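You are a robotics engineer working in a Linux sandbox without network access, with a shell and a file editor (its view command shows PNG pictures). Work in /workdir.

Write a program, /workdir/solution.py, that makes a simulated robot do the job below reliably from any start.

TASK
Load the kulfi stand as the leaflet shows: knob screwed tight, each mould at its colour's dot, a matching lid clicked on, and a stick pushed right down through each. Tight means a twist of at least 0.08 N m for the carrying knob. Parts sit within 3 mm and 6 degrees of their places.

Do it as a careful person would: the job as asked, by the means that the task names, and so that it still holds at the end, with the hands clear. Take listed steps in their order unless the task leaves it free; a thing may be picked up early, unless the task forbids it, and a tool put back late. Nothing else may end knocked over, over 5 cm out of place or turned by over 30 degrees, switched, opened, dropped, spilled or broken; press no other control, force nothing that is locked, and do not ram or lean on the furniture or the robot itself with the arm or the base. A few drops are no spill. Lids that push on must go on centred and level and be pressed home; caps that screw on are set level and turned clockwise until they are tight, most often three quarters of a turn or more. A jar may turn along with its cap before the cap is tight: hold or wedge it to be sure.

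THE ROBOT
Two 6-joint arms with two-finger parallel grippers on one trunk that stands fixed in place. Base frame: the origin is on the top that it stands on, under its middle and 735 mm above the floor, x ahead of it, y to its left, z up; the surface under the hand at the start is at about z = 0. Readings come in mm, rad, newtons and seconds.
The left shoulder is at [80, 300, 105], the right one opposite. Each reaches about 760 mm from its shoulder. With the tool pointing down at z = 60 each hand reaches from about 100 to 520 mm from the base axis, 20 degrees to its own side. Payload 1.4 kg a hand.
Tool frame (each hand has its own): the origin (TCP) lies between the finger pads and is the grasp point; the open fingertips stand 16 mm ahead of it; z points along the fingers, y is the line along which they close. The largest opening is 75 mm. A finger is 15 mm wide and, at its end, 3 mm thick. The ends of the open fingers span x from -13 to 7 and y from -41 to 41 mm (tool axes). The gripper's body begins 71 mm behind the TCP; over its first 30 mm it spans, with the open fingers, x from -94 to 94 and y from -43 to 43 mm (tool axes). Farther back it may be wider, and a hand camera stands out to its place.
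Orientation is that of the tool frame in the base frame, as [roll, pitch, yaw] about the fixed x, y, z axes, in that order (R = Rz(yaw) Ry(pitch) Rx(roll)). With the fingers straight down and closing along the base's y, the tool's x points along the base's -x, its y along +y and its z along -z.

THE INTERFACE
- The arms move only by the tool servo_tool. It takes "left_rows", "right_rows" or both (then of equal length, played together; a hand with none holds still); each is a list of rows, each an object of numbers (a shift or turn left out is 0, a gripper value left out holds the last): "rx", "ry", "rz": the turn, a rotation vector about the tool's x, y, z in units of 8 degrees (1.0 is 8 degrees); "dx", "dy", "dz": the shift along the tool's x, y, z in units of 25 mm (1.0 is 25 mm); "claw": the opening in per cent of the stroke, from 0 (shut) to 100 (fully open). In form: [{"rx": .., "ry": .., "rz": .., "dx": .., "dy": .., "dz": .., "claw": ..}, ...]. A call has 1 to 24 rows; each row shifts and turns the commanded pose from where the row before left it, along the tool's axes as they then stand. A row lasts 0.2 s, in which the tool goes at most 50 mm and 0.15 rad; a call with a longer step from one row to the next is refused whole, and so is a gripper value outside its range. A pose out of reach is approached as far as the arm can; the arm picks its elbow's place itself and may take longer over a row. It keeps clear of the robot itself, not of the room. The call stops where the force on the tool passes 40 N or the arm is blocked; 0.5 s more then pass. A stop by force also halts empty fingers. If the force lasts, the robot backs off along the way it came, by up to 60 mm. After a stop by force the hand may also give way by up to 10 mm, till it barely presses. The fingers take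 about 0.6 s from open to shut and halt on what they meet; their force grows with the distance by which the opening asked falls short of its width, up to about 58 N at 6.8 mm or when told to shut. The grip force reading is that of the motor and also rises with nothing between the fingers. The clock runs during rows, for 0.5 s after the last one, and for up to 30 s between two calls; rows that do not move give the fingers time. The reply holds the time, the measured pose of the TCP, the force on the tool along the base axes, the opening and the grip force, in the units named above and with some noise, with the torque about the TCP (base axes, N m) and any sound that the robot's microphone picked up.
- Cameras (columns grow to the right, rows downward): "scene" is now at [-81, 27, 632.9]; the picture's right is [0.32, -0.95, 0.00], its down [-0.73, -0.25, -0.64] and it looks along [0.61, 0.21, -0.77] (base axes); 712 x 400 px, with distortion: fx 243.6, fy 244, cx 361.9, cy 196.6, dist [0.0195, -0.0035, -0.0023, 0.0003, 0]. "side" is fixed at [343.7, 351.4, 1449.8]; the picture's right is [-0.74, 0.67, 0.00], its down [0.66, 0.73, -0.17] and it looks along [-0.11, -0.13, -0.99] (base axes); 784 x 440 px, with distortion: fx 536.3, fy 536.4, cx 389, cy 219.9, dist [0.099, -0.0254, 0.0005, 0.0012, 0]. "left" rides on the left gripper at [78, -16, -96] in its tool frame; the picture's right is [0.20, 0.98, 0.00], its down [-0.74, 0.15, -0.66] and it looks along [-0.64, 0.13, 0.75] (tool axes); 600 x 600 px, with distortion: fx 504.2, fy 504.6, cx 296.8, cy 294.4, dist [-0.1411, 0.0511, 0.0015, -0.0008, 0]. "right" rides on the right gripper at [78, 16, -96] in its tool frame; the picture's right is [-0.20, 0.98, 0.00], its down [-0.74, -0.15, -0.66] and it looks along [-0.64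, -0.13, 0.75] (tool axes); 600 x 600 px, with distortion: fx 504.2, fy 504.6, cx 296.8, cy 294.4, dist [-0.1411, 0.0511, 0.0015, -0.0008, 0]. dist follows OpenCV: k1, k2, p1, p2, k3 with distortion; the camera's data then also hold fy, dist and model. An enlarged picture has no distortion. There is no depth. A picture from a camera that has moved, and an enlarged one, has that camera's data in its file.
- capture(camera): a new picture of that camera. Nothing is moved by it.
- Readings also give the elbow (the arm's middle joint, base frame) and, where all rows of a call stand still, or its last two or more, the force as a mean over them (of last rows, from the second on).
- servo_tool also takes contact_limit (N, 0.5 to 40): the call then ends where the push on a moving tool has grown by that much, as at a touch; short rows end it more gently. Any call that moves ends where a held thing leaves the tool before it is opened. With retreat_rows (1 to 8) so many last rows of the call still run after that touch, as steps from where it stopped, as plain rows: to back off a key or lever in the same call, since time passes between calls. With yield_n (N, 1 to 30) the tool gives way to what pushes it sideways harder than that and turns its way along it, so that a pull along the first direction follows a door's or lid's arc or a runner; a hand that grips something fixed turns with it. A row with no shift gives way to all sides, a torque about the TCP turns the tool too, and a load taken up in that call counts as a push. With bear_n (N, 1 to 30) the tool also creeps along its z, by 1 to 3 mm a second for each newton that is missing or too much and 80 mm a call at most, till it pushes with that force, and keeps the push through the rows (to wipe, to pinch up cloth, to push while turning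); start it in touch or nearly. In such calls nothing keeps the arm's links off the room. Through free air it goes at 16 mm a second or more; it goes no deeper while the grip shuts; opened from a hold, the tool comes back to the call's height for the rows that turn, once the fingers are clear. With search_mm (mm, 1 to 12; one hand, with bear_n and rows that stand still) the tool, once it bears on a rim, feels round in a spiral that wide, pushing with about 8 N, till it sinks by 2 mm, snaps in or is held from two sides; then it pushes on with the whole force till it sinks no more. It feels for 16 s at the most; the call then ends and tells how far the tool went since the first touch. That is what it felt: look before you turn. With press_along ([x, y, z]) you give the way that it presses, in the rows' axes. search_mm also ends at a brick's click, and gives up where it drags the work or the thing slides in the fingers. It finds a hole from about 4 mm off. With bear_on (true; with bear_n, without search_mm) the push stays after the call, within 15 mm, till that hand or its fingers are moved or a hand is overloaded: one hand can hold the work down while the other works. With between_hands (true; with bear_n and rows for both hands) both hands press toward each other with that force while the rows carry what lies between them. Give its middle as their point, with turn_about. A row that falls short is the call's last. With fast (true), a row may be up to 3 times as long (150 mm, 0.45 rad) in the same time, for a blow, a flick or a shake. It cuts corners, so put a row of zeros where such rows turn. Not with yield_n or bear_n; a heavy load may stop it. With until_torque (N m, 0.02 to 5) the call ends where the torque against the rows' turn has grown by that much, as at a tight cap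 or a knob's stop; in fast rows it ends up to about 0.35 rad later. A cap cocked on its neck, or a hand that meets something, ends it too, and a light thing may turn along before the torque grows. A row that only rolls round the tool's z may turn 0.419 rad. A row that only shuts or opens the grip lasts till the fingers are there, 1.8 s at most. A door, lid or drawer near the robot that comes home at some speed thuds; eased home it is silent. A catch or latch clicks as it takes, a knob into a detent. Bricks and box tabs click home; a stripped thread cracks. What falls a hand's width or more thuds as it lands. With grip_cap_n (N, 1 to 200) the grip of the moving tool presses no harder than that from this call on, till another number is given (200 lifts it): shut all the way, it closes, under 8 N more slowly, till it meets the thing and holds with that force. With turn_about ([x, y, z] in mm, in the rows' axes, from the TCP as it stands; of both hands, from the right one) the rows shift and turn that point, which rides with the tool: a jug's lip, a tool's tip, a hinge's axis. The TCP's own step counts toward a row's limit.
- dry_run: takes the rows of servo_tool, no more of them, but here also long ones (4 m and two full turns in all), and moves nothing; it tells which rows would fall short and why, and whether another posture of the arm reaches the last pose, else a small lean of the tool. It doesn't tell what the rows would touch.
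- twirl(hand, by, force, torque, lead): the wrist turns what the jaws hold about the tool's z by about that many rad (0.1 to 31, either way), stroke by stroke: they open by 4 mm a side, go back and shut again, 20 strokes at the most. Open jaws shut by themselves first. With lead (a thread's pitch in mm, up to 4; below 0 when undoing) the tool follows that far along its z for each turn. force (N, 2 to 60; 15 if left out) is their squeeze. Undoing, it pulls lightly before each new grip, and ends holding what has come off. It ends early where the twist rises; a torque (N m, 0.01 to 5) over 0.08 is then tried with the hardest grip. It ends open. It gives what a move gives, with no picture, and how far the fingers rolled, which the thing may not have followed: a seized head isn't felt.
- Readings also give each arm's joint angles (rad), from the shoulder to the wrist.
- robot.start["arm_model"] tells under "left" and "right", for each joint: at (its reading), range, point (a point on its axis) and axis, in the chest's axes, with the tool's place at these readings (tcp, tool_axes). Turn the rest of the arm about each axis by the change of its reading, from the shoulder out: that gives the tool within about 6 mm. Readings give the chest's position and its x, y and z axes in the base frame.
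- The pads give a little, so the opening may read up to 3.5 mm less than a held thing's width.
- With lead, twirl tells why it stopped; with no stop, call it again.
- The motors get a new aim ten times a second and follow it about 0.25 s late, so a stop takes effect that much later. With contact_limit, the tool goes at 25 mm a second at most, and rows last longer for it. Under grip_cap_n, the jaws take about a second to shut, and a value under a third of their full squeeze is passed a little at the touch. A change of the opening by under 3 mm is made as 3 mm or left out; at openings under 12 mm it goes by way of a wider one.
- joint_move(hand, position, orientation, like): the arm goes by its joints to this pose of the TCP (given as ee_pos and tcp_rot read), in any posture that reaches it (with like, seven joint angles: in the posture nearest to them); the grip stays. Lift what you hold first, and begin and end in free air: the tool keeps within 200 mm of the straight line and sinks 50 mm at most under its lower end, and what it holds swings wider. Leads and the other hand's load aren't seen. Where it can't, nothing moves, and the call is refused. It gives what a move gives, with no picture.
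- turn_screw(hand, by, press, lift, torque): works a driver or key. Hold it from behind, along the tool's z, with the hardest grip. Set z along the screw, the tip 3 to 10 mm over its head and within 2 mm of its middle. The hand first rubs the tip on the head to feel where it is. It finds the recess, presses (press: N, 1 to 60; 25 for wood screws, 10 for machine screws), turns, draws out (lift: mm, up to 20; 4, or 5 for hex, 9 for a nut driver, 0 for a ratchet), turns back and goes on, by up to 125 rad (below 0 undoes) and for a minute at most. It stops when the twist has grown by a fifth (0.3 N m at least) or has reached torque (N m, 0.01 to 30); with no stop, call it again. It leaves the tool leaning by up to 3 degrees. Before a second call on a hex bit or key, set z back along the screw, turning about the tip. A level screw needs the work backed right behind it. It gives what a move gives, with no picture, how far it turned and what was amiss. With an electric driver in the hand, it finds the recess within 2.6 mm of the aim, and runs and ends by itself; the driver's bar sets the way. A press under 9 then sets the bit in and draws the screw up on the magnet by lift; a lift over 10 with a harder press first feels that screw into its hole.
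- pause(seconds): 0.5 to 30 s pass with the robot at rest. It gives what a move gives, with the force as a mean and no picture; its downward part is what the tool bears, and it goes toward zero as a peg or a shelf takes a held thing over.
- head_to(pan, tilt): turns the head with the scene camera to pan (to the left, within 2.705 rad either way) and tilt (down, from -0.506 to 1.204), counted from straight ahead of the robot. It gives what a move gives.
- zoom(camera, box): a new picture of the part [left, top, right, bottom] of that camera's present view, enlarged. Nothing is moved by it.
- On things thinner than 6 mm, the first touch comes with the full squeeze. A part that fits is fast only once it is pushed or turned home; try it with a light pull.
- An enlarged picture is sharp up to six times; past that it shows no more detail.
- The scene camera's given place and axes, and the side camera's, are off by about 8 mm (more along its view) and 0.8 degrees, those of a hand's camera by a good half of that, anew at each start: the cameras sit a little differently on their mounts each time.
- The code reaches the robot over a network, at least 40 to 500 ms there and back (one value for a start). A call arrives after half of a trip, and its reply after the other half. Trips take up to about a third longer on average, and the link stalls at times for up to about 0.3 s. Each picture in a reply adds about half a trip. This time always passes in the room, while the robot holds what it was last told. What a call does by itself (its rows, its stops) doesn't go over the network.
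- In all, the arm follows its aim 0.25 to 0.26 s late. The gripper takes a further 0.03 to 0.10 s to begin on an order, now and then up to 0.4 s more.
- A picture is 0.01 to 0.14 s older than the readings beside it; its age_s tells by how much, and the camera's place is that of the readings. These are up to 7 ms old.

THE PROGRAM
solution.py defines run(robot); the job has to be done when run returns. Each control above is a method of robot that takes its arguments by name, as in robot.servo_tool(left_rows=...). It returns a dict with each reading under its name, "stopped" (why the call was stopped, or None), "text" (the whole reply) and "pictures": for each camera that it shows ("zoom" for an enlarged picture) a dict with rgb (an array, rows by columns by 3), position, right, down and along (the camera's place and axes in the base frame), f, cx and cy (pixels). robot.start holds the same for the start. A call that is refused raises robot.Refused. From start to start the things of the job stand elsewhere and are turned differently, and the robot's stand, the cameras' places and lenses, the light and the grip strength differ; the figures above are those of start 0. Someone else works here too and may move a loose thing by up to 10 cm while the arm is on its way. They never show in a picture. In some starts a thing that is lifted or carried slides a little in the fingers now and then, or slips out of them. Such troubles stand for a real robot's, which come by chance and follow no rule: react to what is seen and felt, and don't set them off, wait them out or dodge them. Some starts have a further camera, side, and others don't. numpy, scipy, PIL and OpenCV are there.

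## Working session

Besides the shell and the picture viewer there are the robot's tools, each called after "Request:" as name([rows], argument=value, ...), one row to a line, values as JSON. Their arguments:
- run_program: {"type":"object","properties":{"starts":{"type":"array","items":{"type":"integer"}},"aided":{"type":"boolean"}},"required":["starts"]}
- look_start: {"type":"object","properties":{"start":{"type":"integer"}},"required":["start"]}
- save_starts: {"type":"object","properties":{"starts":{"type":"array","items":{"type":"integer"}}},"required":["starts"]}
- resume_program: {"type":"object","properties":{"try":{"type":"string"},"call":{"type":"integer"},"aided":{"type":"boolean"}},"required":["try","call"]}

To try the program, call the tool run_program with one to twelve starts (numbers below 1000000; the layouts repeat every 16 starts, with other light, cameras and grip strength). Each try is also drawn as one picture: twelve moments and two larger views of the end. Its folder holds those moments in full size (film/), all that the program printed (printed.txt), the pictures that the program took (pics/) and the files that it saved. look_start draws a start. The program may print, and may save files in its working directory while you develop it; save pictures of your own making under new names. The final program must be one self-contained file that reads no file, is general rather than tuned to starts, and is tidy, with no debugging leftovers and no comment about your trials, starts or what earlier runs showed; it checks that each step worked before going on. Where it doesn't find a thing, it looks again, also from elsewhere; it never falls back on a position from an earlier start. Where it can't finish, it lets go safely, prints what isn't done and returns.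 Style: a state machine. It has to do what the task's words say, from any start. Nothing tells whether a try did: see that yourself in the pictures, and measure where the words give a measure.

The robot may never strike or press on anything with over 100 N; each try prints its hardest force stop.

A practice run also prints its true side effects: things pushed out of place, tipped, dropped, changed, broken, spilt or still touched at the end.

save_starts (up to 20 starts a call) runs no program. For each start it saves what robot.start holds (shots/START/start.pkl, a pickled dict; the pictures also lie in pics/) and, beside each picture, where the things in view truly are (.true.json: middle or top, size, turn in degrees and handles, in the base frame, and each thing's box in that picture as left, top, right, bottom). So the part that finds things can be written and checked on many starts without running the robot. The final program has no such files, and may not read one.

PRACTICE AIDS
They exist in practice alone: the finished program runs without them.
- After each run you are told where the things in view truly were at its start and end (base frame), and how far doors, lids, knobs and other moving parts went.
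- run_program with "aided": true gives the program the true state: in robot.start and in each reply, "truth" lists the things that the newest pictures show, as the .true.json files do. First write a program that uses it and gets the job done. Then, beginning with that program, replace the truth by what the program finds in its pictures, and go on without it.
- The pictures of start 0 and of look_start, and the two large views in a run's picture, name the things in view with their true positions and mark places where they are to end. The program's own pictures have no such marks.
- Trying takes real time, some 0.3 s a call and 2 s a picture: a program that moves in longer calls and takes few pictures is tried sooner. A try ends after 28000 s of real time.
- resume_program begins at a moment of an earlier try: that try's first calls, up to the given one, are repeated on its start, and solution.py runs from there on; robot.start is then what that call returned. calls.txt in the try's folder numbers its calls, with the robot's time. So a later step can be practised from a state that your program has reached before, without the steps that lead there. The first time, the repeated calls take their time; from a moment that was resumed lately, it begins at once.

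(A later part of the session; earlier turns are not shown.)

```bash
cd /workdir && cat src/a_head.py src/b_kin.py src/c_vis.py
```

```text
"""Load the kulfi stand: knob, moulds, lids and sticks, in the leaflet's order.

Both arms are first calibrated against the stand with their hand cameras. The left hand
brings moulds and lids to a free spot of the table, and the right hand fits them.
Every part is measured by fitting its outline to a picture: before it is taken, while it
is held, and after it is let go. Lengths are in mm and angles in rad, in the base frame.
"""
from dataclasses import dataclass

import cv2
import numpy as np
from scipy.optimize import least_squares
from scipy.spatial.transform import Rotation

UP = np.array([0.0, 0.0, 1.0])
DEG = np.pi / 180
FLAVOURS = ["pink", "green", "orange"]
# Hue and its leeway in degrees, and the least saturation.
TINTS = {"pink": (335, 34, 0.09), "green": (112, 42, 0.08), "orange": (29, 21, 0.22),
         "wood": (34, 18, 0.22), "table": (210, 26, 0.1)}

BOARD = 12.0            # top of the two boards
HOLDER = 42.0           # top of the mould rack and of the stick block
DECK = 63.0             # the stand's plate with the dots and rings
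POST_TOP = 141.8        # end of the stand's threaded stud
KNOB_SEAT = 130.3       # shoulder that the knob is screwed down on
THREAD = 6.0            # how far the knob goes down while it is screwed on, at 1 mm a turn
MOULD_SEAT = 18.0       # foot of a mould in the stand
LID_SEAT = 79.0         # a lid's lower edge over the foot of its mould
STICK_SEAT = 15.0       # a stick's lower end over the foot of its mould
DOT_CIRCLE = 29.0
RING_CIRCLE = 66.0
POST = 6                # the knob's place, numbered after the six rings


class Trouble(Exception):
    """A step did not work; the job goes on after a fresh look."""


# ---------------------------------------------------------------- geometry

def unit(v):
    return v / np.linalg.norm(v, axis=-1, keepdims=True)


def turn(vector):
    return Rotation.from_rotvec(vector).as_matrix()


def heading(angle):
    """Level unit vectors at these azimuths."""
    return np.stack([np.cos(angle), np.sin(angle), np.zeros_like(angle)], -1)


def lean(axis):
    """The angle between an axis and the vertical."""
    return float(np.arccos(np.clip(axis[2], -1, 1)))


def swing(a, b):
    """The shortest rotation that takes direction a to direction b."""
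    normal = np.cross(a, b)
    size = np.linalg.norm(normal)
    if size < 1e-9:
        return np.eye(3) if a @ b > 0 else np.diag([1.0, -1.0, -1.0])
    return turn(normal / size * np.arctan2(size, a @ b))


def tool_frame(azimuth, tilt):
    """Tool axes with a level closing line and fingers that lean by tilt toward the azimuth."""
    azimuth, tilt = np.broadcast_arrays(np.asarray(azimuth, float), np.asarray(tilt, float))
    ahead, sin, cos = heading(azimuth), np.sin(tilt)[..., None], np.cos(tilt)[..., None]
    x, z = -ahead * cos - UP * sin, ahead * sin - UP * cos
    return np.stack([x, np.cross(z, x), z], -1)


def angle_between(a, b):
    """The angle of the rotation between two sets of axes."""
    return np.arccos(np.clip(((a * b).sum((-2, -1)) - 1) / 2, -1, 1))


def gap(a, b):
    """The level distance between two points."""
    return float(np.hypot(a[0] - b[0], a[1] - b[1]))


# ---------------------------------------------------------------- kinematics

class Chain:
    """The six joints of an arm as turns about z, y, y, y, x and z from a square posture."""

    JOINTS = [0, 1, 3, 4, 5, 6]
    SQUARE = np.array([0, 0, 1, 1, 1, 0]) * np.pi / 2
    AXES = np.eye(3)[[2, 1, 1, 1, 0, 2]]
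    TOOL = np.diag([-1.0, 1.0, -1.0])

    def __init__(self, model, chest):
        points = np.array(model["point"])[self.JOINTS] + chest
        axes = unit(np.array(model["axis"])[self.JOINTS])
        tcp = np.array(model["tcp"]) + chest
        for i, change in enumerate(self.SQUARE - np.array(model["at"])[self.JOINTS]):
            rotation = turn(axes[i] * change)
            tcp = rotation @ (tcp - points[i]) + points[i]
            points[i + 1:] = (points[i + 1:] - points[i]) @ rotation.T + points[i]
            axes[i + 1:] = axes[i + 1:] @ rotation.T
        self.signs = np.sign((axes * self.AXES).sum(1))
        limits = self.angles(np.array(model["range"]).T)
        self.low, self.high = limits.min(0), limits.max(0)
        self.base = points[0] * [1, 1, 0]
        wrist = np.array([points[5, 0], self.base[1], points[4, 2]])
        self.hand = self.TOOL @ (tcp - wrist)
        # The joints in the arm's plane, as complex numbers: outward + 1j * upward.
        plane = [complex(p[0] - self.base[0], p[2]) for p in (*points[1:4], wrist)]
        self.shoulder, self.links = plane[0], np.diff(plane)

    def angles(self, readings):
        return (np.asarray(readings)[..., self.JOINTS] - self.SQUARE) * self.signs

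    def forward(self, q):
        """The TCP and tool axes for one posture or an array of postures."""
        q = np.asarray(q)
        frame = np.eye(3)
        for axis, angle in zip((0, 1, 4, 5), (q[..., 0], q[..., 1:4].sum(-1), q[..., 4], q[..., 5])):
            frame = frame @ turn(angle[..., None] * self.AXES[axis])
        frame = frame @ self.TOOL
        return self.joints(q)[..., 3, :] + frame @ self.hand, frame

    def joints(self, q):
        """Shoulder, elbow, the wrist's two joints, and the far end of the wrist's motor."""
        links = np.r_[self.links, 55.0] * np.exp(-1j * np.cumsum(q[..., 1:4], -1)[..., [0, 1, 2, 2]])
        plane = self.shoulder + np.cumsum(np.concatenate([0 * links[..., :1], links], -1), -1)
        return self.base + heading(q[..., :1]) * plane.real[..., None] + UP * plane.imag[..., None]

    def inverse(self, tcp, frame):
        """The elbow-up posture for each pose; NaN where the arm is too short."""
        wrist = tcp - frame @ self.hand - self.base
        yaw = np.arctan2(wrist[..., 1], wrist[..., 0])
        m = turn(-yaw[..., None] * UP) @ frame @ self.TOOL
        pitch = np.arctan2(m[..., 0, 2], m[..., 2, 2])
        reach = (np.hypot(wrist[..., 0], wrist[..., 1]) + 1j * wrist[..., 2]
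                 - self.links[2] * np.exp(-1j * pitch) - self.shoulder)
        upper, fore = np.abs(self.links[:2])
        with np.errstate(invalid="ignore"):
            bend = np.arccos((np.abs(reach) ** 2 - upper ** 2 - fore ** 2) / (2 * upper * fore))
        elbow = bend + np.angle(self.links[1] / self.links[0])
        shoulder = np.angle((self.links[0] + self.links[1] * np.exp(-1j * elbow)) * reach.conj())
        return np.stack([yaw, shoulder, elbow, pitch - shoulder - elbow,
                         np.arcsin(np.clip(-m[..., 1, 2], -1, 1)),
                         np.arctan2(m[..., 1, 0], m[..., 1, 1])], -1)

    def slack(self, q):
        """How far each posture is from the nearest joint limit; negative beyond it."""
        return np.nan_to_num(np.minimum(q - self.low, self.high - q), nan=-9).min(-1)


# ---------------------------------------------------------------- pictures

def camera_pose(picture):
    axes = np.column_stack([picture["right"], picture["down"], picture["along"]])
    return np.array(picture["position"], float), Rotation.from_matrix(axes).as_matrix()


def sample(image, pixels):
    """The image's values at an array of sub-pixel places; zero outside."""
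    flat = np.clip(pixels, -9, 9999).reshape(-1, 2).astype(np.float32)
    grid = np.pad(flat, ((0, -len(flat) % 256 or 256), (0, 0))).reshape(-1, 256, 2)
    values = cv2.remap(image, grid, None, cv2.INTER_LINEAR)
    return values.reshape(grid.size // 2, -1)[:len(flat)].reshape(pixels.shape[:-1] + image.shape[2:])


def edge_field(image, blur):
    """Edge strength over the grain, as a vector at twice the edge normal's angle."""
    image = cv2.GaussianBlur(image, (0, 0), blur)
    gx, gy = cv2.Scharr(image, -1, 1, 0) / 32, cv2.Scharr(image, -1, 0, 1) / 32
    field = np.dstack([(gx * gx - gy * gy).sum(2), (2 * gx * gy).sum(2)])
    size = np.sqrt(np.linalg.norm(field, axis=2, keepdims=True))
    return field / (size + 1e-3) / max(np.median(size), 0.35)


def doubled(normals):
    x, y = normals[..., 0], normals[..., 1]
    return np.stack([x * x - y * y, 2 * x * y], -1)


FINGER_Z = [-70, -50, -37, -20, 0, 16]
FINGER_BACK, FINGER_FRONT = [-94, -64, -49, -35, -18.5, -5], [12, 11, 10, 8, 6.5, 6]
FINGER_THICK = [35, 33, 23, 10, 5, 3]


def behind_fingers(points, eye, opening):
    """Which points the fingers hide from eye, all in the tool frame."""
    z = np.arange(-70.0, 18, 3)
    share = (z - eye[2]) / np.maximum(points[..., 2:] - eye[2], 1e-6)
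    x = eye[0] + share * (points[..., :1] - eye[0])
    y = np.abs(eye[1] + share * (points[..., 1:2] - eye[1])) - opening / 2
    inside = ((x > np.interp(z, FINGER_Z, FINGER_BACK) - 2) & (x < np.interp(z, FINGER_Z, FINGER_FRONT) + 2)
              & ((y > 0) | (z < -69)) & (y < np.interp(z, FINGER_Z, FINGER_THICK) + 2))
    return (inside & (share < 0.97)).any(-1)


class View:
    """An undistorted picture with its camera's pose, its edges and its colours."""

    def __init__(self, picture, eye, frame, hides=None):
        self.rgb = np.ascontiguousarray(picture["rgb"])
        self.focal, self.centre = picture["f"], np.array([picture["cx"], picture["cy"]])
        self.eye, self.frame, self.hides = eye, frame, hides
        self.tones = np.sqrt(self.rgb.astype(np.float32) * 255)
        self.edges = edge_field(self.tones, 1.0)
        self.coarse = {}
        smooth = cv2.GaussianBlur(self.rgb, (0, 0), 1.0).astype(np.float32) / 255
        self.hue, self.saturation, self.value = cv2.split(cv2.cvtColor(smooth, cv2.COLOR_RGB2HSV))
        self.masks = {}

    def depth(self, points):
        return np.maximum((points - self.eye) @ self.frame[:, 2], 1.0)

    def project(self, points):
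        across = (points - self.eye) @ self.frame[:, :2]
        return across / self.depth(points)[..., None] * self.focal + self.centre

    def covers(self, points, border=3):
        pixels = self.project(points)
        size = np.array(self.rgb.shape[1::-1])
        return ((pixels > border) & (pixels < size - 1 - border)).all(-1)

    def shows(self, points):
        """Which points are in the picture and not behind the fingers."""
        seen = self.covers(points)
        return seen if self.hides is None else seen & ~self.hides(points)

    def normals(self, points, tangents):
        along = self.project(points + 0.05 * tangents) - self.project(points)
        return unit(along[..., ::-1] * [1, -1] + 1e-12)

    def mask(self, colour):
        """How well each pixel has this colour, from 0 to 1."""
        if colour not in self.masks:
            if colour == "black":
                mask = np.clip((0.42 - self.value) / 0.12, 0, 1) * (self.saturation * self.value < 0.09)
            elif colour == "any":
                mask = np.max([self.mask(name) for name in FLAVOURS], 0)
            else:
                hue, width, palest = TINTS[colour]
                off = np.abs((self.hue - hue + 180) % 360 - 180)
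                mask = (np.clip((width - off) / 6, 0, 1) * (self.value > 0.1)
                        * np.clip((self.saturation - palest) / 0.12, 0, 1))
            self.masks[colour] = mask.astype(np.float32)
        return self.masks[colour]

    def paint(self, colour, points):
        return sample(self.mask(colour), self.project(points))

    def rough_edges(self, points, normals, grain):
        """Edge evidence from 0 to 1 for outlines that may be off by about grain mm."""
        level = max(0, int(round(2 * np.log2(grain * self.focal / self.depth(points).mean()))))
        shrink = 2 ** (-level / 2)
        if level not in self.coarse:
            small = cv2.resize(self.tones, None, fx=shrink, fy=shrink, interpolation=cv2.INTER_AREA)
            field = edge_field(small, 0.8)
            self.coarse[level] = field / (np.linalg.norm(field, axis=2, keepdims=True) + 4)
        field = sample(self.coarse[level], (self.project(points) + 0.5) * shrink - 0.5)
        return (field * doubled(normals)).sum(-1)

    def nearest_edges(self, pixels, normals, reach):
        """For each outline point the offset along its normal to the likeliest edge, and a weight."""
        steps = np.arange(-np.ceil(reach.max()) - 2, np.ceil(reach.max()) + 3)
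        field = sample(self.edges, pixels[:, None] + normals[:, None] * steps[:, None])
        strength = (field * doubled(normals)[:, None]).sum(-1)
        before, middle, after = strength[:, :-2], strength[:, 1:-1], strength[:, 2:]
        peak = (middle >= before) & (middle > after) & (middle > 1.5)
        offset = steps[1:-1] + 0.5 * (before - after) / np.minimum(before - 2 * middle + after, -1e-6)
        nearness = np.exp(-0.5 * (offset / reach[:, None]) ** 2) * (np.abs(offset) < 1.5 * reach[:, None])
        merit = np.where(peak, middle / (np.abs(middle) + 6) * nearness, 0)
        best = np.arange(len(pixels)), merit.argmax(1)
        found = merit[best] > 0
        return np.where(found, offset[best], 0), found * np.clip((middle[best] - 1) / 4, 0, 1)


# ---------------------------------------------------------------- shapes

def circle(radius, height, count, centre=(0, 0, 0)):
    """Points and tangents of a level circle."""
    angles = np.arange(count) * 2 * np.pi / count
    return heading(angles) * radius + UP * height + centre, heading(angles + np.pi / 2)


class Turned:
    """A part that is round about its z axis, given by the corners of its half section.

    rims are the corners that show as edges, sides the slopes that show as silhouettes,
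    and skin two circles that have the part's colour.
    """

    spins = (0.0,)

    def __init__(self, name, colour, section, rims, sides, skin):
        self.name, self.colour, self.sides = name, colour, sides
        self.radius, self.height = np.max(section, 0)
        self.middle = UP * self.height / 2
        rings = [circle(r, h, int(np.clip(4 * r, 16, 64))) for r, h in rims]
        points, tangents = (np.vstack(part) for part in zip(*rings))
        self.points = points * self.bulge(points)
        ahead = points + 0.01 * tangents
        self.tangents = unit(ahead * self.bulge(ahead) - self.points)
        self.skin = np.vstack([circle(r, h, 6)[0] for r, h in skin])
        self.hull = np.vstack([circle(r, h, 4 + int(r / 2))[0] for (r0, h0), (r1, h1) in sides
                               for r, h in np.linspace((r0, h0), (r1, h1), 2 + int((h1 - h0) / 12))])
        solid = np.zeros((int(self.height * 10) + 21, int(self.radius * 10) + 11), np.uint8)
        corners = [(round(r * 10) if r else -9, round(h * 10) + 10) for r, h in section]
        cv2.fillPoly(solid, [np.array(corners, np.int32)], 1)
        self.solid = cv2.erode(solid, np.ones((5, 5), np.uint8))

    def bulge(self, points):
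        """The factors by which the real surface lies out from the round one."""
        return 1.0

    def contains(self, points):
        points = points / self.bulge(points)
        row = np.clip(points[..., 2] * 10 + 10.5, 0, self.solid.shape[0] - 1).astype(int)
        column = np.minimum(np.hypot(points[..., 0], points[..., 1]) * 10 + 0.5, self.solid.shape[1] - 1)
        return self.solid[row, column.astype(int)] > 0

    def outline(self, eye):
        """Points and tangents of the rims and silhouettes seen from eye, in the part's frame."""
        points, tangents = [self.points], [self.tangents]
        for (r0, h0), (r1, h1) in self.sides:
            cosine = (r0 + (r1 - r0) / (h1 - h0) * (eye[2] - h0)) / max(np.hypot(eye[0], eye[1]), 1e-6)
            count = max(4, int((h1 - h0) / 2))
            for sign in (-1, 1) if abs(cosine) < 1 else ():
                out = heading(np.arctan2(eye[1], eye[0]) + sign * np.arccos(cosine))
                start, run = out * r0 + UP * h0, out * (r1 - r0) + UP * (h1 - h0)
                line = start + np.outer((np.arange(count) + 0.5) / count, run)
                points.append(line * self.bulge(line))
                tangents.append(np.tile(unit(run), (count, 1)))
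        points, tangents = np.vstack(points), np.vstack(tangents)
        rays = points[:, None] + unit(eye - points)[:, None] * np.geomspace(0.6, 110, 24)[:, None]
        seen = ~self.contains(rays).any(1)
        return points[seen], tangents[seen]


class Lobed(Turned):
    """The knob, whose head has eight lobes."""

    spins = (0.0, 15 * DEG, 30 * DEG)

    def bulge(self, points):
        wave = np.cos(8 * np.arctan2(points[..., 1:2], points[..., :1])) * (points[..., 2:] > 17.5)
        return 1 + wave * [0.049, 0.049, 0]


class Lines:
    """A shape whose outline is the same from all sides."""

    name = "lines"  #dev
    spins = (0.0,)

    def __init__(self, lines, middle=(0, 0, 0)):
        self.points, self.tangents = (np.vstack(part) for part in zip(*lines))
        self.middle = np.array(middle, float)

    def outline(self, eye):
        return self.points, self.tangents


class Stand(Lines):
    """The stand's deck: six dots and six rings, about the point where the post leaves it."""

    COLOURS = FLAVOURS * 2

    def __init__(self):
        spokes = heading(np.arange(6) * np.pi / 3)
        self.dots, self.rings = spokes * DOT_CIRCLE, spokes * RING_CIRCLE
        circles = [circle(9.45, 0, 36, dot) for dot in self.dots]
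        circles += [circle(r, -0.5, 30, ring) for ring in self.rings for r in (19.3, 25.5)]
        super().__init__(circles + [circle(41.8, 0, 36), circle(93.7, -45, 48), circle(1.8, POST_TOP - DECK, 12)])


class Fingers(Lines):
    """The silhouettes of the wide open fingertips, in the tool frame."""

    EDGES = [((-4, 0, 16), (4.8, 0, 16)), ((-6.2, 0, 14.8), (-22, 0, -4.2)), ((6, 3, 13.5), (6, 6.6, -9)),
             ((6, 1.1, 15.7), (6, 2.3, 15.7))]

    def __init__(self):
        lines = [np.linspace(a, b, 14) + [0, 37.45, 0] for a, b in self.EDGES]
        lines += [line * [1, -1, 1] for line in lines]
        super().__init__([(line, unit(np.gradient(line, axis=0))) for line in lines])


LID = Turned(
    "lid", "any",
    [(4.15, 11), (22, 11), (22, 0), (24.5, 0), (24.5, 13), (9, 13), (9, 18), (6.6, 18), (4.15, 15.5)],
    rims=[(24.5, 0), (24.5, 13), (9, 13), (9, 18), (6.6, 18), (4.15, 15.5)],
    sides=[((24.5, 0), (24.5, 13))], skin=[(14, 12), (21, 7)])
MOULD = Turned(
    "mould", "any",
    [(0, 0), (12.2, 0), (20.8, 74.5), (20.8, 90), (19.6, 90), (19.6, 88), (7.2, 88), (4.4, 85.1),
     (4.4, 10), (0, 10)],
    rims=[(12.2, 0), (20.8, 90), (19.6, 90), (19.5, 88), (7.2, 88), (4.4, 85.1)],
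    sides=[((12.2, 0), (20.8, 74.5)), ((20.8, 74.5), (20.8, 90))], skin=[(16, 84), (12, 60)])
KNOB = Lobed(
    "knob", "black",
    [(0, 0), (8, 0), (8, 18), (14.35, 18), (14.35, 31), (11.45, 34), (0, 34)],
    rims=[(8, 0), (14.35, 18), (14.35, 31), (11.45, 34)],
    sides=[((8, 0), (8, 17)), ((14.35, 18), (14.35, 31))], skin=[(9, 25), (4, 10)])
STICK = Turned(
    "stick", "wood",
    [(0, 0), (2.2, 0), (3.5, 2.5), (3.5, 112.5), (2.2, 115), (0, 115)],
    rims=[(2.2, 0), (3.5, 2.5), (2.2, 115)],
    sides=[((3.5, 2.5), (3.5, 112.5))], skin=[(1, 92), (1, 110)])
STAND = Stand()
FINGERS = Fingers()


@dataclass
class Pose:
    """Where a shape is: its origin, its axes, and how much of its outline the picture bore out."""

    origin: np.ndarray
    frame: np.ndarray
    support: float = 0.0

    @property
    def axis(self):
        return self.frame[:, 2]

    def at(self, height):
        return self.origin + self.axis * height

    def raised(self, height):
        return Pose(self.origin + UP * height, self.frame)

    def world(self, points):
        return points @ self.frame.T + self.origin

    def local(self, points):
        return (points - self.origin) @ self.frame


def carried(hold, tcp, frame):
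    """The pose of a part that lies at hold in a tool with this pose."""
    return Pose(tcp + frame @ hold.origin, frame @ hold.frame, hold.support)


def upright(origin):
    return Pose(np.array(origin, float), np.eye(3))


def visible_outline(view, shape, pose, hidden):
    points, tangents = shape.outline(pose.local(view.eye))
    points, tangents = pose.world(points), tangents @ pose.frame.T
    seen = view.shows(points)
    if hidden is not None:
        seen &= ~hidden(points, view.eye)
    return points[seen], tangents[seen]


def fit(views, shape, guess, spread, hidden=None, reaches=(2.5, 1.8, 1.2, 0.8, 0.5, 0.4), start=None):
    """Move a shape from the guess until its outline lies on the edges of the views.

    spread tells how far the guess is trusted: level and upward in mm, and the lean in rad.
    hidden(points, eye) tells which points other things cover.
    """
    spin = spread[2] if isinstance(shape, Lines) else 1.0
    trust = np.diag(1 / np.array([spread[0], spread[0], spread[1], spread[2], spread[2], spin]) ** 2)
    pose = start or guess
    moved = np.r_[pose.world(shape.middle) - guess.world(shape.middle), np.cross(guess.axis, pose.axis)]
    for reach in reaches:
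        pivot, columns = pose.world(shape.middle), []
        for view in views:
            points, tangents = visible_outline(view, shape, pose, hidden)
            if len(points) < 12:
                continue
            pixels, normals = view.project(points), view.normals(points, tangents)
            scale = view.focal / view.depth(points)
            offsets, weights = view.nearest_edges(pixels, normals, np.maximum(reach * scale, 1.2))
            inward = -(normals * (pixels - view.centre)).sum(1) / view.focal
            slopes = np.column_stack([normals, inward]) @ view.frame.T
            columns.append((np.hstack([slopes, np.cross(points - pivot, slopes)]),
                            offsets / scale, weights, np.maximum(0.3, 1 / scale)))
        if not columns:
            return Pose(guess.origin, guess.frame, 0.0)
        slopes, offsets, weights, tolerance = (np.concatenate(part) for part in zip(*columns))
        step = np.zeros(6)
        for _ in range(4):
            misses = (offsets - slopes @ step) / np.maximum(reach / 2, tolerance / 2)
            weighted = slopes.T * (weights / (1 + misses ** 2) / (2 * tolerance) ** 2)
            step = np.linalg.solve(weighted @ slopes + trust, weighted @ offsets - trust @ moved)
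        moved += step
        rotation = turn(step[3:])
        support = np.mean(weights * (np.abs(offsets - slopes @ step) < tolerance))
        pose = Pose(pivot + step[:3] + rotation @ (pose.origin - pivot), rotation @ pose.frame, support)
    return pose


def best_fit(view, shape, guess, spread, hidden=None, enough=0.85):
    """A fit that starts afresh from places near by while it may have caught neighbouring edges."""
    starts = [Pose(guess.origin, guess.frame @ turn(UP * spin)) for spin in shape.spins]
    best = max((fit([view], shape, start, spread, hidden) for start in starts), key=lambda p: p.support)
    outward = best.world(shape.middle) - view.eye
    for nudge in (view.frame[:, 1] * 1.4, outward * 0.04, view.frame[:, 0] * 1.4):
        for origin in (best.origin + nudge, best.origin - nudge):
            if 0.25 < best.support < enough:
                other = fit([view], shape, guess, spread, hidden, (1.2, 0.8, 0.6, 0.4), Pose(origin, best.frame))
                best = max(best, other, key=lambda p: p.support)
    return best


def grid_around(centre, radius, step):
    line = np.arange(-np.ceil(radius / step), np.ceil(radius / step) + 1) * step
    x, y = (a.ravel() for a in np.meshgrid(line, line))
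    return (np.column_stack([x, y, 0 * x]) + centre)[np.hypot(x, y) <= radius + step / 2]


def scan(view, shape, frame, places, hidden=None):
    """A rough score from 0 to 1 for the shape with these axes and its origin at each place."""
    scores = np.zeros(len(places))
    skin = shape.skin @ frame.T
    likely = np.flatnonzero(view.paint(shape.colour, places[:, None] + skin[::5]).max(1) > 0.3)
    likely = likely[view.paint(shape.colour, places[likely, None] + skin).mean(1) > 0.4]
    tiles = np.unique((places[likely, :2] - places[:, :2].min(0)) // 40, axis=0, return_inverse=True)[1]
    for tile in np.unique(tiles):
        members = likely[tiles.ravel() == tile]
        middle = Pose(places[members].mean(0), frame)
        points, tangents = visible_outline(view, shape, middle, hidden)
        if len(points) < 30:
            continue
        shifted = points + (places[members] - middle.origin)[:, None]
        evidence = view.rough_edges(shifted, view.normals(points, tangents), 1.2)
        scores[members] = evidence.sum(1) / (len(points) + 20)
    return scores


def find_stand(view, centre, radius):
    """The stand's pose from its coloured dots, or None."""
    places = grid_around(np.array([centre[0], centre[1], DECK]), radius, 4.0)
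    best, guess = 0.0, None
    for yaw in np.arange(0, np.pi, 8 * DEG):
        frame = turn(UP * yaw)
        score = np.zeros(len(places))
        for dot, colour in zip(STAND.dots @ frame.T, STAND.COLOURS):
            score += view.paint(colour, places[:, None] + dot + circle(5, 0, 3)[0]).mean(1)
            score -= view.paint(colour, places[:, None] + dot * [[0.3], [1.6]]).mean(1)
        if score.max() > best:
            best, guess = score.max(), Pose(places[score.argmax()], frame)
    if best < 2.2:
        return None
    pose = fit([view], STAND, guess, (30, 30, 8 * DEG), reaches=(5, 4, 3, 2.5, 2, 1.5, 1, 0.7, 0.5, 0.4))
    return pose if pose.support > 0.4 else None
```

```bash
cd /workdir && cat src/d_room.py src/e_arm.py
```

```text
# ---------------------------------------------------------------- the room

@dataclass(eq=False)
class Part:
    shape: Turned
    colour: str
    pose: Pose
    ring: int = None        # the ring that it stands in or over
    done: bool = False      # fitted and checked
    lost: bool = False      # not where it was last seen

    def __str__(self):
        return f"{self.colour} {self.shape.name}" if self.colour in FLAVOURS else self.shape.name


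@dataclass(eq=False)
class Box:
    low: np.ndarray
    high: np.ndarray


class Room:
    """What is known of the table: the stand, the parts, and what else the hands must keep off."""

    CELL = 2.0
    CORNER = np.array([0.0, -560.0])

    def __init__(self):
        self.stand = None
        self.parts = []
        self.holders = []       # the mould rack and the stick block
        self.leaflet = np.inf, 0.0      # x of its foot, y of its near end
        self.basket = np.inf    # y of its near rim
        self.bare = np.zeros((280, 610), bool)

    def all(self, shape):
        return [part for part in self.parts if part.shape is shape]

    def in_ring(self, shape, ring):
        return next((part for part in self.all(shape) if part.ring == ring), None)

    def seat(self, shape, ring):
        """Where a part of this shape belongs."""
        if shape is KNOB:
            return Pose(self.stand.at(KNOB_SEAT - DECK), self.stand.frame)
        if shape is MOULD:
            return Pose(self.stand.world(STAND.rings[ring] + UP * (MOULD_SEAT - DECK)), self.stand.frame)
        if shape is LID:
            top, depth = self.in_ring(MOULD, ring).pose.at(MOULD.height), MOULD.height - LID_SEAT
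        else:
            top, depth = self.in_ring(LID, ring).pose.at(LID.height), LID_SEAT + LID.height - STICK_SEAT
        return Pose(top - self.stand.axis * depth, self.stand.frame)

    def offset(self, part):
        """How far the top of a fitted part is aside of its place and above it, and how far it leans."""
        seat = self.seat(part.shape, part.ring)
        x, y, z = seat.local(part.pose.at(part.shape.height))
        return np.hypot(x, y), z - part.shape.height, lean(part.pose.axis @ seat.frame)

    def cells(self):
        x, y = np.indices(self.bare.shape) * self.CELL + self.CORNER[:, None, None]
        return np.dstack([x, y, 0 * x])

    def note_table(self, view):
        """Mark where the view shows the bare table top."""
        cells = self.cells()
        blue = (view.paint("table", cells) > 0.9) & (sample(view.saturation, view.project(cells)) > 0.22)
        self.bare |= cv2.erode(blue.astype(np.uint8), np.ones((3, 3), np.uint8)) > 0

    def elbow_room(self, points):
        """How far the bare table top reaches round each point; parts that rest on it don't count."""
        bare, cells = self.bare.copy(), self.cells()
        for part in self.parts:
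            if part.pose.world(part.shape.hull)[:, 2].min() < BOARD / 2 and not part.lost:
                bare |= np.linalg.norm(cells - part.pose.world(part.shape.middle), axis=-1) < 34
        reach = cv2.distanceTransform(bare.astype(np.uint8), cv2.DIST_L2, 5) * self.CELL
        return sample(reach, (points[..., 1::-1] - self.CORNER[::-1]) / self.CELL)

    def note_fixtures(self):
        """Place the holders round their parts, the leaflet behind them and the basket beside them."""
        self.holders = []
        for shape, rim in ((MOULD, [38, 40, 0]), (STICK, [42, 26, 0])):
            feet = [p.pose.origin * [1, 1, 0] for p in self.all(shape) if lean(p.pose.axis) < 10 * DEG]
            feet = [foot for foot in feet if gap(foot, np.median(feet, 0)) < 130]
            if feet:
                self.holders.append(Box(np.min(feet, 0) - rim, np.max(feet, 0) + rim + UP * HOLDER))
                if shape is MOULD and len(feet) > 3:
                    self.basket = np.max(feet, 0)[1] + 70
        places = np.array([p.pose.origin for p in self.all(MOULD) + self.all(LID)] + [np.zeros(3)])
        self.leaflet = max(places[:, 0].max() + 35, self.stand.origin[0] + 118), self.stand.origin[1] + 270

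    def cylinders(self, ignore):
        """(pose, radius, height) of everything round."""
        found = [(p.pose, p.shape.radius + 0.5, p.shape.height) for p in self.parts
                 if p not in ignore and not p.lost]
        if STAND not in ignore:
            foot = upright(self.stand.origin * [1, 1, 0])
            found += [(foot, 94.0, DECK - 1.5), (foot, 5.0, POST_TOP)]
        return found

    def distance(self, points, ignore=(), beyond=40.0):
        """How far the points are from the nearest thing on the table; at most beyond."""
        flat = points.reshape(-1, 3)
        nearest = np.full(len(flat), beyond)
        low = np.flatnonzero(flat[:, 2] < KNOB_SEAT + 45 + beyond)
        x, y, z = flat[low].T
        for pose, radius, height in self.cylinders(ignore):
            ends = np.array([pose.origin, pose.at(height)])
            (x0, y0, _), (x1, y1, z1) = ends.min(0) - radius - beyond, ends.max(0) + radius + beyond
            near = low[(x > x0) & (x < x1) & (y > y0) & (y < y1) & (z < z1)]
            local = pose.local(flat[near])
            outside = np.maximum(np.hypot(local[:, 0], local[:, 1]) - radius,
                                 np.abs(local[:, 2] - height / 2) - height / 2)
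            nearest[near] = np.minimum(nearest[near], outside)
        for box in self.holders:
            if box not in ignore:
                nearest[low] = np.minimum(nearest[low], np.maximum(box.low - flat[low], flat[low] - box.high).max(1))
        return nearest.reshape(points.shape[:-1])

    def fence(self, points):
        """How far the points are from the leaflet, the basket, the trunk and the table's far side."""
        x, y, z = np.moveaxis(points, -1, 0)
        foot, end = self.leaflet
        leaflet = np.maximum(np.maximum((foot + 0.27 * z - x) * 0.96, end - y), z - 300)
        return np.min([leaflet, np.maximum(self.basket - y, z - 100), np.hypot(x, y) - 55, foot + 170 - x], 0)

    def cover(self, *ignore, below=-np.inf):
        """A test for points that are too low, or that things other than the ignored ones hide."""
        def hidden(points, eye):
            rays = points[:, None] + unit(eye - points)[:, None] * np.arange(1.0, 170, 4.5)[:, None]
            return (self.distance(rays, ignore, 0.0) < -0.7).any(1) | (points[:, 2] < below)
        return hidden


# ---------------------------------------------------------------- cameras and arms

def enlarge(robot, camera, start, direction, half_angle):
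    """An enlarged picture about a direction that is given in the camera's axes."""
    picture = start["pictures"][camera]
    size = np.array(picture["rgb"].shape[1::-1], float)
    half = np.clip(half_angle * picture["f"] / size[1], 1 / 12, 0.5) * size
    middle = direction[:2] / max(direction[2], 1e-3) * picture["f"] + [picture["cx"], picture["cy"]]
    middle = np.clip(middle, half, size - half)
    box = [float(value) for value in (*(middle - half), *(middle + half))]
    return robot.zoom(camera=camera, box=box)["pictures"]["zoom"]


class Head:
    """The scene camera. errors holds the turn and the shift by which it is off its stated pose."""

    SPREAD = np.r_[np.full(3, 0.8 * DEG), np.full(3, 8.0)]

    def __init__(self, robot):
        self.robot, self.errors = robot, np.zeros(6)
        self.stated = camera_pose(robot.start["pictures"]["scene"])

    @staticmethod
    def camera(stated, errors):
        return stated[0] + errors[3:], stated[1] @ turn(errors[:3])

    def correct(self, errors):
        self.errors = errors

    def look(self, point, size):
        eye, frame = self.camera(self.stated, self.errors)
        direction = (point - eye) @ frame
        picture = enlarge(self.robot, "scene", self.robot.start, direction, size / 2 / direction[2])
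        self.stated = camera_pose(picture)
        view = View(picture, *self.camera(self.stated, self.errors))
        view.source = self, self.stated
        return view


def hand_spheres(opening):
    """Centres and radii of spheres that cover the gripper and its camera, in the tool frame."""
    spheres = []
    for z in (14.5, 10, 4, -3, -11, -20, -29, -39, -50, -62):
        back, front, thick = (np.interp(z, FINGER_Z, edge) for edge in (FINGER_BACK, FINGER_FRONT, FINGER_THICK))
        r = min(thick / 2, 9)
        for x in np.linspace(back + r, front - r, 2 + int((front - back) / (6 + 2 * r))):
            for y in {r, thick - r}:
                spheres += [(x, side * (opening / 2 + y), z, r) for side in (-1, 1)]
    spheres += [(x, y, -82, 13) for x in np.linspace(-84, 0, 6) for y in np.linspace(-35, 35, 5)]
    spheres += [(-46, 0, z, 34) for z in (-115, -140)] + [(-82, 0, -103, 16)]
    spheres += [(x, 0, -123 + 0.16 * x, 14) for x in (0, 20, 40, 60)]
    spheres = np.array(spheres)
    return spheres[:, :3], spheres[:, 3]


class Arm:
    """An arm with its hand camera.

    errors holds the six joints' offsets from their readings, the turn and the shift of the
    camera on its mount, and the shift of the arm's foot. Postures and poses here are the
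    true ones, with these applied.
    """

    SPREAD = np.r_[np.array([0.7, 0.7, 1, 2.5, 2, 2, 0.4, 0.4, 0.4]) * DEG, 3, 3, 5, 11, 1.5, 1.5]
    STROKE = 75.0

    def __init__(self, robot, hand, room):
        self.robot, self.hand, self.room = robot, hand, room
        model, chest = robot.start["arm_model"][hand], np.array(robot.start["chest position"])
        self.stated, self.chain = Chain(model, chest), Chain(model, chest)
        eye, frame = camera_pose(robot.start["pictures"][hand])
        tool = Pose(model["tcp"] + chest, Rotation.from_matrix(np.array(model["tool_axes"]).T).as_matrix())
        self.mount = Pose(tool.local(eye), tool.frame.T @ frame)
        self.errors = np.zeros(15)
        self.other = self.load = self.hold = None
        self.random = np.random.default_rng(0)
        self.read(robot.start)

    # What it is and sees

    def read(self, reply):
        self.reply, self.opening = reply, reply[f"{self.hand}_opening"]
        self.reading = self.chain.angles(reply[f"{self.hand}_joint angles"])
        frame = Rotation.from_euler("xyz", reply[f"{self.hand}_tcp_rot"]).as_matrix()
        finer = self.stated.inverse(np.array(reply[f"{self.hand}_ee_pos"]), frame)
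        if np.abs(finer - self.reading).max() < 0.02:
            self.reading = finer
        if self.load:
            self.load.pose = carried(self.hold, *self.pose)

    @property
    def posture(self):
        return self.reading + self.errors[:6]

    @property
    def pose(self):
        return self.chain.forward(self.posture)

    def lens(self, errors):
        return Pose(self.mount.origin + errors[9:12], self.mount.frame @ turn(errors[6:9]))

    def camera(self, reading, errors):
        pose = carried(self.lens(errors), *self.stated.forward(reading + errors[:6]))
        return pose.origin + errors[12:], pose.frame

    def correct(self, errors):
        self.errors, self.chain.base = errors, self.stated.base + errors[12:]

    def look(self, point, size):
        """A picture from the hand that spans size mm about the point."""
        eye, frame = self.camera(self.reading, self.errors)
        direction = (point - eye) @ frame
        picture = enlarge(self.robot, self.hand, self.robot.start, direction, size / 2 / max(direction[2], 1))
        eye, frame = camera_pose(picture)
        axes = frame @ self.mount.frame.T
        self.reading = self.stated.inverse(eye - axes @ self.mount.origin, axes)
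        tool, lens, opening = Pose(*self.pose), self.lens(self.errors).origin, self.opening
        view = View(picture, *self.camera(self.reading, self.errors),
                    hides=lambda points: behind_fingers(tool.local(points), lens, opening))
        view.source = self, self.reading
        return view

    # Where it can go

    def postures(self, tcp, frame):
        """The postures for these poses, and how far each is from a joint's limit.

        Where the wrist cannot bend quite far enough, the tool leans outward a little, and
        the slack is negative by that lean. It is -inf for poses out of reach.
        """
        q, ease = self.chain.inverse(tcp, frame), 0.0
        outward = np.cross(heading(np.nan_to_num(q[..., 0])), UP)
        for _ in range(2):
            ease = np.clip(ease + np.nan_to_num(q[..., 3] - self.errors[3] - self.chain.high[3] + 0.015), 0, 6 * DEG)
            q = self.chain.inverse(tcp, turn(outward * ease[..., None]) @ frame)
        slack = self.chain.slack(q - self.errors[:6])
        return np.nan_to_num(q), np.where(slack < -0.005, -np.inf, np.where(ease > 0, -ease, slack))

    def bones(self, q):
        """Centres of spheres of 42 mm that cover the wrist and the forearm."""
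        joints = self.chain.joints(q)
        forearm = [joints[..., 1:2, :] * share + joints[..., 2:3, :] * (1 - share) for share in (0.25, 0.5)]
        return np.concatenate([joints[..., 2:, :]] + forearm, -2)

    def clearance(self, q, opening, ignore=(), with_load=True, floor=BOARD):
        """The least gap between this arm with its load and anything else, for each posture."""
        centres, radii = hand_spheres(opening)
        centres, radii = np.vstack([centres, self.mount.origin + [7, 0, -9]]), np.r_[radii, 22]
        if self.load:
            ignore = (*ignore, self.load)
            if with_load:
                hull = self.hold.world(self.load.shape.hull)
                centres, radii = np.vstack([centres, hull]), np.r_[radii, np.ones(len(hull))]
        tcp, frame = self.chain.forward(q)
        hand = tcp[:, None] + centres @ frame.transpose(0, 2, 1)
        bones = self.bones(q)
        points, sizes = np.concatenate([hand, bones], 1), np.r_[radii, np.full(bones.shape[1], 42)]
        free = np.minimum(self.room.distance(points, ignore, 66.0), self.room.fence(points))
        free = np.minimum(free, points[..., 2] - floor + 3)
        for centre in (*self.other.bones(self.other.posture), self.other.pose[0] + 50 * UP):
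            free = np.minimum(free, np.linalg.norm(points - centre, axis=-1) - 110)
        shoulder, elbow = self.chain.joints(q)[:, :2].transpose(1, 0, 2)
        for centre in (self.chain.base + 40 * UP, shoulder, (2 * shoulder + elbow) / 3, (shoulder + 2 * elbow) / 3):
            own = np.linalg.norm(hand - centre[..., None, :], axis=-1) - 48
            free[:, :len(radii)] = np.minimum(free[:, :len(radii)], own)
        return (free - sizes).min(1)

    def sight(self, tcp, frame, point, ignore=()):
        """How freely the camera sees the point from each pose, in mm."""
        eyes = tcp + frame @ self.mount.origin
        rays = point + (eyes - point)[:, None] * np.linspace(0.15, 1, 24)[:, None]
        return np.minimum(self.room.distance(rays, (*ignore, self.load)), self.room.fence(rays)).min(1)

    @staticmethod
    def effort(a, b):
        """Roughly how far the hand moves between two postures, in mm."""
        return np.linalg.norm((a - b) * [330, 330, 330, 200, 200, 110], axis=-1)

    def route(self, goal, opening, margin=10.0):
        """Postures that lead to the goal on straight lines in joint space, clear of everything."""
        start = self.posture
        ends = np.array([start, goal])
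        room_at_ends = self.clearance(ends, opening)

        def passable(a, b):
            line = np.linspace(a, b, 3 + int(self.effort(a, b) / 9))
            needed = np.minimum(room_at_ends - 0.7 + self.effort(line[:, None], ends) / 15, margin).min(1)
            return all((self.clearance(line[part], opening) > needed[part]).all()
                       for part in (slice(1, None, 4), slice(None)))

        if passable(start, goal):
            return [goal]
        tcp, frame = self.chain.forward(ends)
        share = self.random.choice([0, 0, 0.25, 0.5, 0.75, 1, 1], (500, 1))
        between, axes = self.chain.forward(start + share * (goal - start))
        scale = self.random.uniform(0, 1, (500, 1))
        places = between + self.random.normal(0, 70, (500, 3)) * scale ** 2 * [1, 1, 0]
        places[:, 2] += self.random.uniform(10, 150, 500)
        outward = np.cross(unit((places - self.chain.base) * [1, 1, 0]), UP)
        vias, slack = self.postures(places, turn(outward * scale * 25 * DEG) @ axes)
        vias = vias[slack > 0.03]
        vias = vias[self.clearance(vias, opening) > margin]
        vias = vias[np.argsort(self.effort(start, vias) + self.effort(vias, goal))][:140]
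        near_start, near_goal = [], []
        for via in vias:
            leaves, arrives = passable(start, via), passable(via, goal)
            if leaves and arrives:
                return [via, goal]
            pairs = [(via, b) for b in near_goal] * leaves + [(a, via) for a in near_start] * arrives
            for a, b in sorted(pairs, key=lambda pair: -min(self.chain.forward(np.array(pair))[0][:, 2]))[:3]:
                if passable(a, b):
                    return [a, b, goal]
            near_start += [via] * leaves
            near_goal += [via] * arrives
        if margin > 5:
            return self.route(goal, opening, 4.0)
        raise Trouble(f"the {self.hand} arm finds no free way")

    # How it moves

    def rows(self, postures, step, arc=0.12):
        """Rows of at most step mm and arc rad that lead through the postures, gently at both ends."""
        corners = np.vstack([self.posture, postures]) - self.errors[:6]
        line = np.vstack([np.linspace(a, b, 30) for a, b in zip(corners, corners[1:])])
        tcp, frame = self.chain.forward(line)
        lengths = np.maximum(np.linalg.norm(np.diff(tcp, axis=0), axis=1) / step,
                             angle_between(frame[1:], frame[:-1]) / arc)
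        along = np.r_[0, np.cumsum(lengths + 1e-9)]
        count = int(np.ceil(along[-1]))
        marks = np.r_[0, np.arange(count) + 0.5, count] if count > 1 else np.array([0, 1])
        line = np.column_stack([np.interp(marks * along[-1] / count, along, joint) for joint in line.T])
        tcp, frame = self.chain.forward(line)
        shifts = np.einsum("ni,nij->nj", np.diff(tcp, axis=0), frame[:-1]) / 25
        turns = Rotation.from_matrix(frame[:-1].transpose(0, 2, 1) @ frame[1:]).as_rotvec() / (8 * DEG)
        return [dict(zip(("dx", "dy", "dz", "rx", "ry", "rz"), map(float, row)))
                for row in np.hstack([shifts, turns])]

    def servo(self, rows, **options):
        """Play the rows; returns why they were stopped, or None."""
        for first in range(0, len(rows), 24):
            self.read(self.robot.servo_tool(**{f"{self.hand}_rows": rows[first:first + 24]}, **options))
            stopped = self.reply["stopped"]
            self.check_load(wait="left the tool" in (stopped or ""))
            if stopped:
                return stopped
        return None

    def check_load(self, wait):
        """Notice that the fingers have shut on nothing."""
        if self.load and wait:
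            self.read(self.robot.pause(seconds=1.5))
        if self.load and self.opening < 0.6 * self.load.shape.radius:
            part, self.load = self.load, None
            part.lost = True
            raise Trouble(f"the {part} slipped out of the fingers")

    def travel(self, goal, opening=None):
        """Go to a posture round all obstacles; an empty hand takes the opening on its way."""
        for via in self.route(goal, max(self.opening, opening or 0)):
            rows = self.rows([via], 22 if self.load else 32)
            if opening:
                rows[0]["claw"] = 100 * opening / self.STROKE
            if self.servo(rows):
                raise Trouble(f"the {self.hand} arm was stopped on its way")

    def slide(self, tcp, frame, step=15.0, arc=0.12, **options):
        """Go straight to a pose; returns why the move was stopped, or None."""
        here, axes = self.pose
        rotation = Rotation.from_matrix(frame @ axes.T).as_rotvec()
        shares = np.linspace(0, 1, 7 + int(np.linalg.norm(rotation) / 0.1))[1:, None]
        line, slack = self.postures(here + shares * (tcp - here), turn(shares * rotation) @ axes)
        if slack.min() == -np.inf:
            raise Trouble(f"the {self.hand} arm cannot reach")
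        return self.servo(self.rows(line, step, arc), **options)

    def creep(self, tcp, frame, touch=22):
        """Go slowly to a pose unless something is in the way; returns how far it fell short.

        Friction in the joints can pass for a touch, so a stop counts only when it recurs.
        """
        for attempt in range(4):
            before = self.pose[0]
            stopped = self.slide(tcp, frame, 5.0, contact_limit=touch)
            if not stopped or (attempt and np.linalg.norm(self.pose[0] - before) < 1.5):
                break
        return float(np.linalg.norm(tcp - self.pose[0]))

    def settle(self, tcp, frame, within=0.7):
        """Go to a pose near by, and correct what the soft joints leave of the way."""
        tip = self.hold.origin if self.load else np.array([0, 0, 12.0])
        goal, slack = self.postures(tcp, frame)
        if slack > -np.inf:
            eased = self.chain.forward(goal)[1]
            tcp, frame = tcp + (frame - eased) @ tip, eased
        for _ in range(7):
            here, axes = self.pose
            off = tcp + frame @ tip - here - axes @ tip
            LOG('settle', off, angle_between(frame, axes) / DEG)  #dev
            if np.hypot(off[0], off[1]) < within and abs(off[2]) < 2 * within and angle_between(frame, axes) < 1.2 * DEG:
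                return
            self.nudge(tcp, frame)

    def nudge(self, tcp, frame):
        """One step toward a pose near by; a short step is taken only in part, since it tends to overshoot."""
        here, axes = self.pose
        share = 1.0 if np.linalg.norm(tcp - here) > 3 else 0.8
        rotation = Rotation.from_matrix(frame @ axes.T).as_rotvec()
        if self.slide(here + share * (tcp - here), turn(share * rotation) @ axes, 8.0):
            raise Trouble(f"the {self.hand} arm was stopped")

    def push(self, direction, force, **options):
        """Press in a direction with this force; returns whether something clicked."""
        way = [float(value) for value in direction @ self.pose[1]]
        self.servo([{"dz": 0.0}] * 8, bear_n=force, press_along=way, **options)
        return "click" in self.reply["text"]

    def jaws(self, opening, **options):
        self.servo([{"claw": 100 * min(opening / self.STROKE, 1)}], **options)
```

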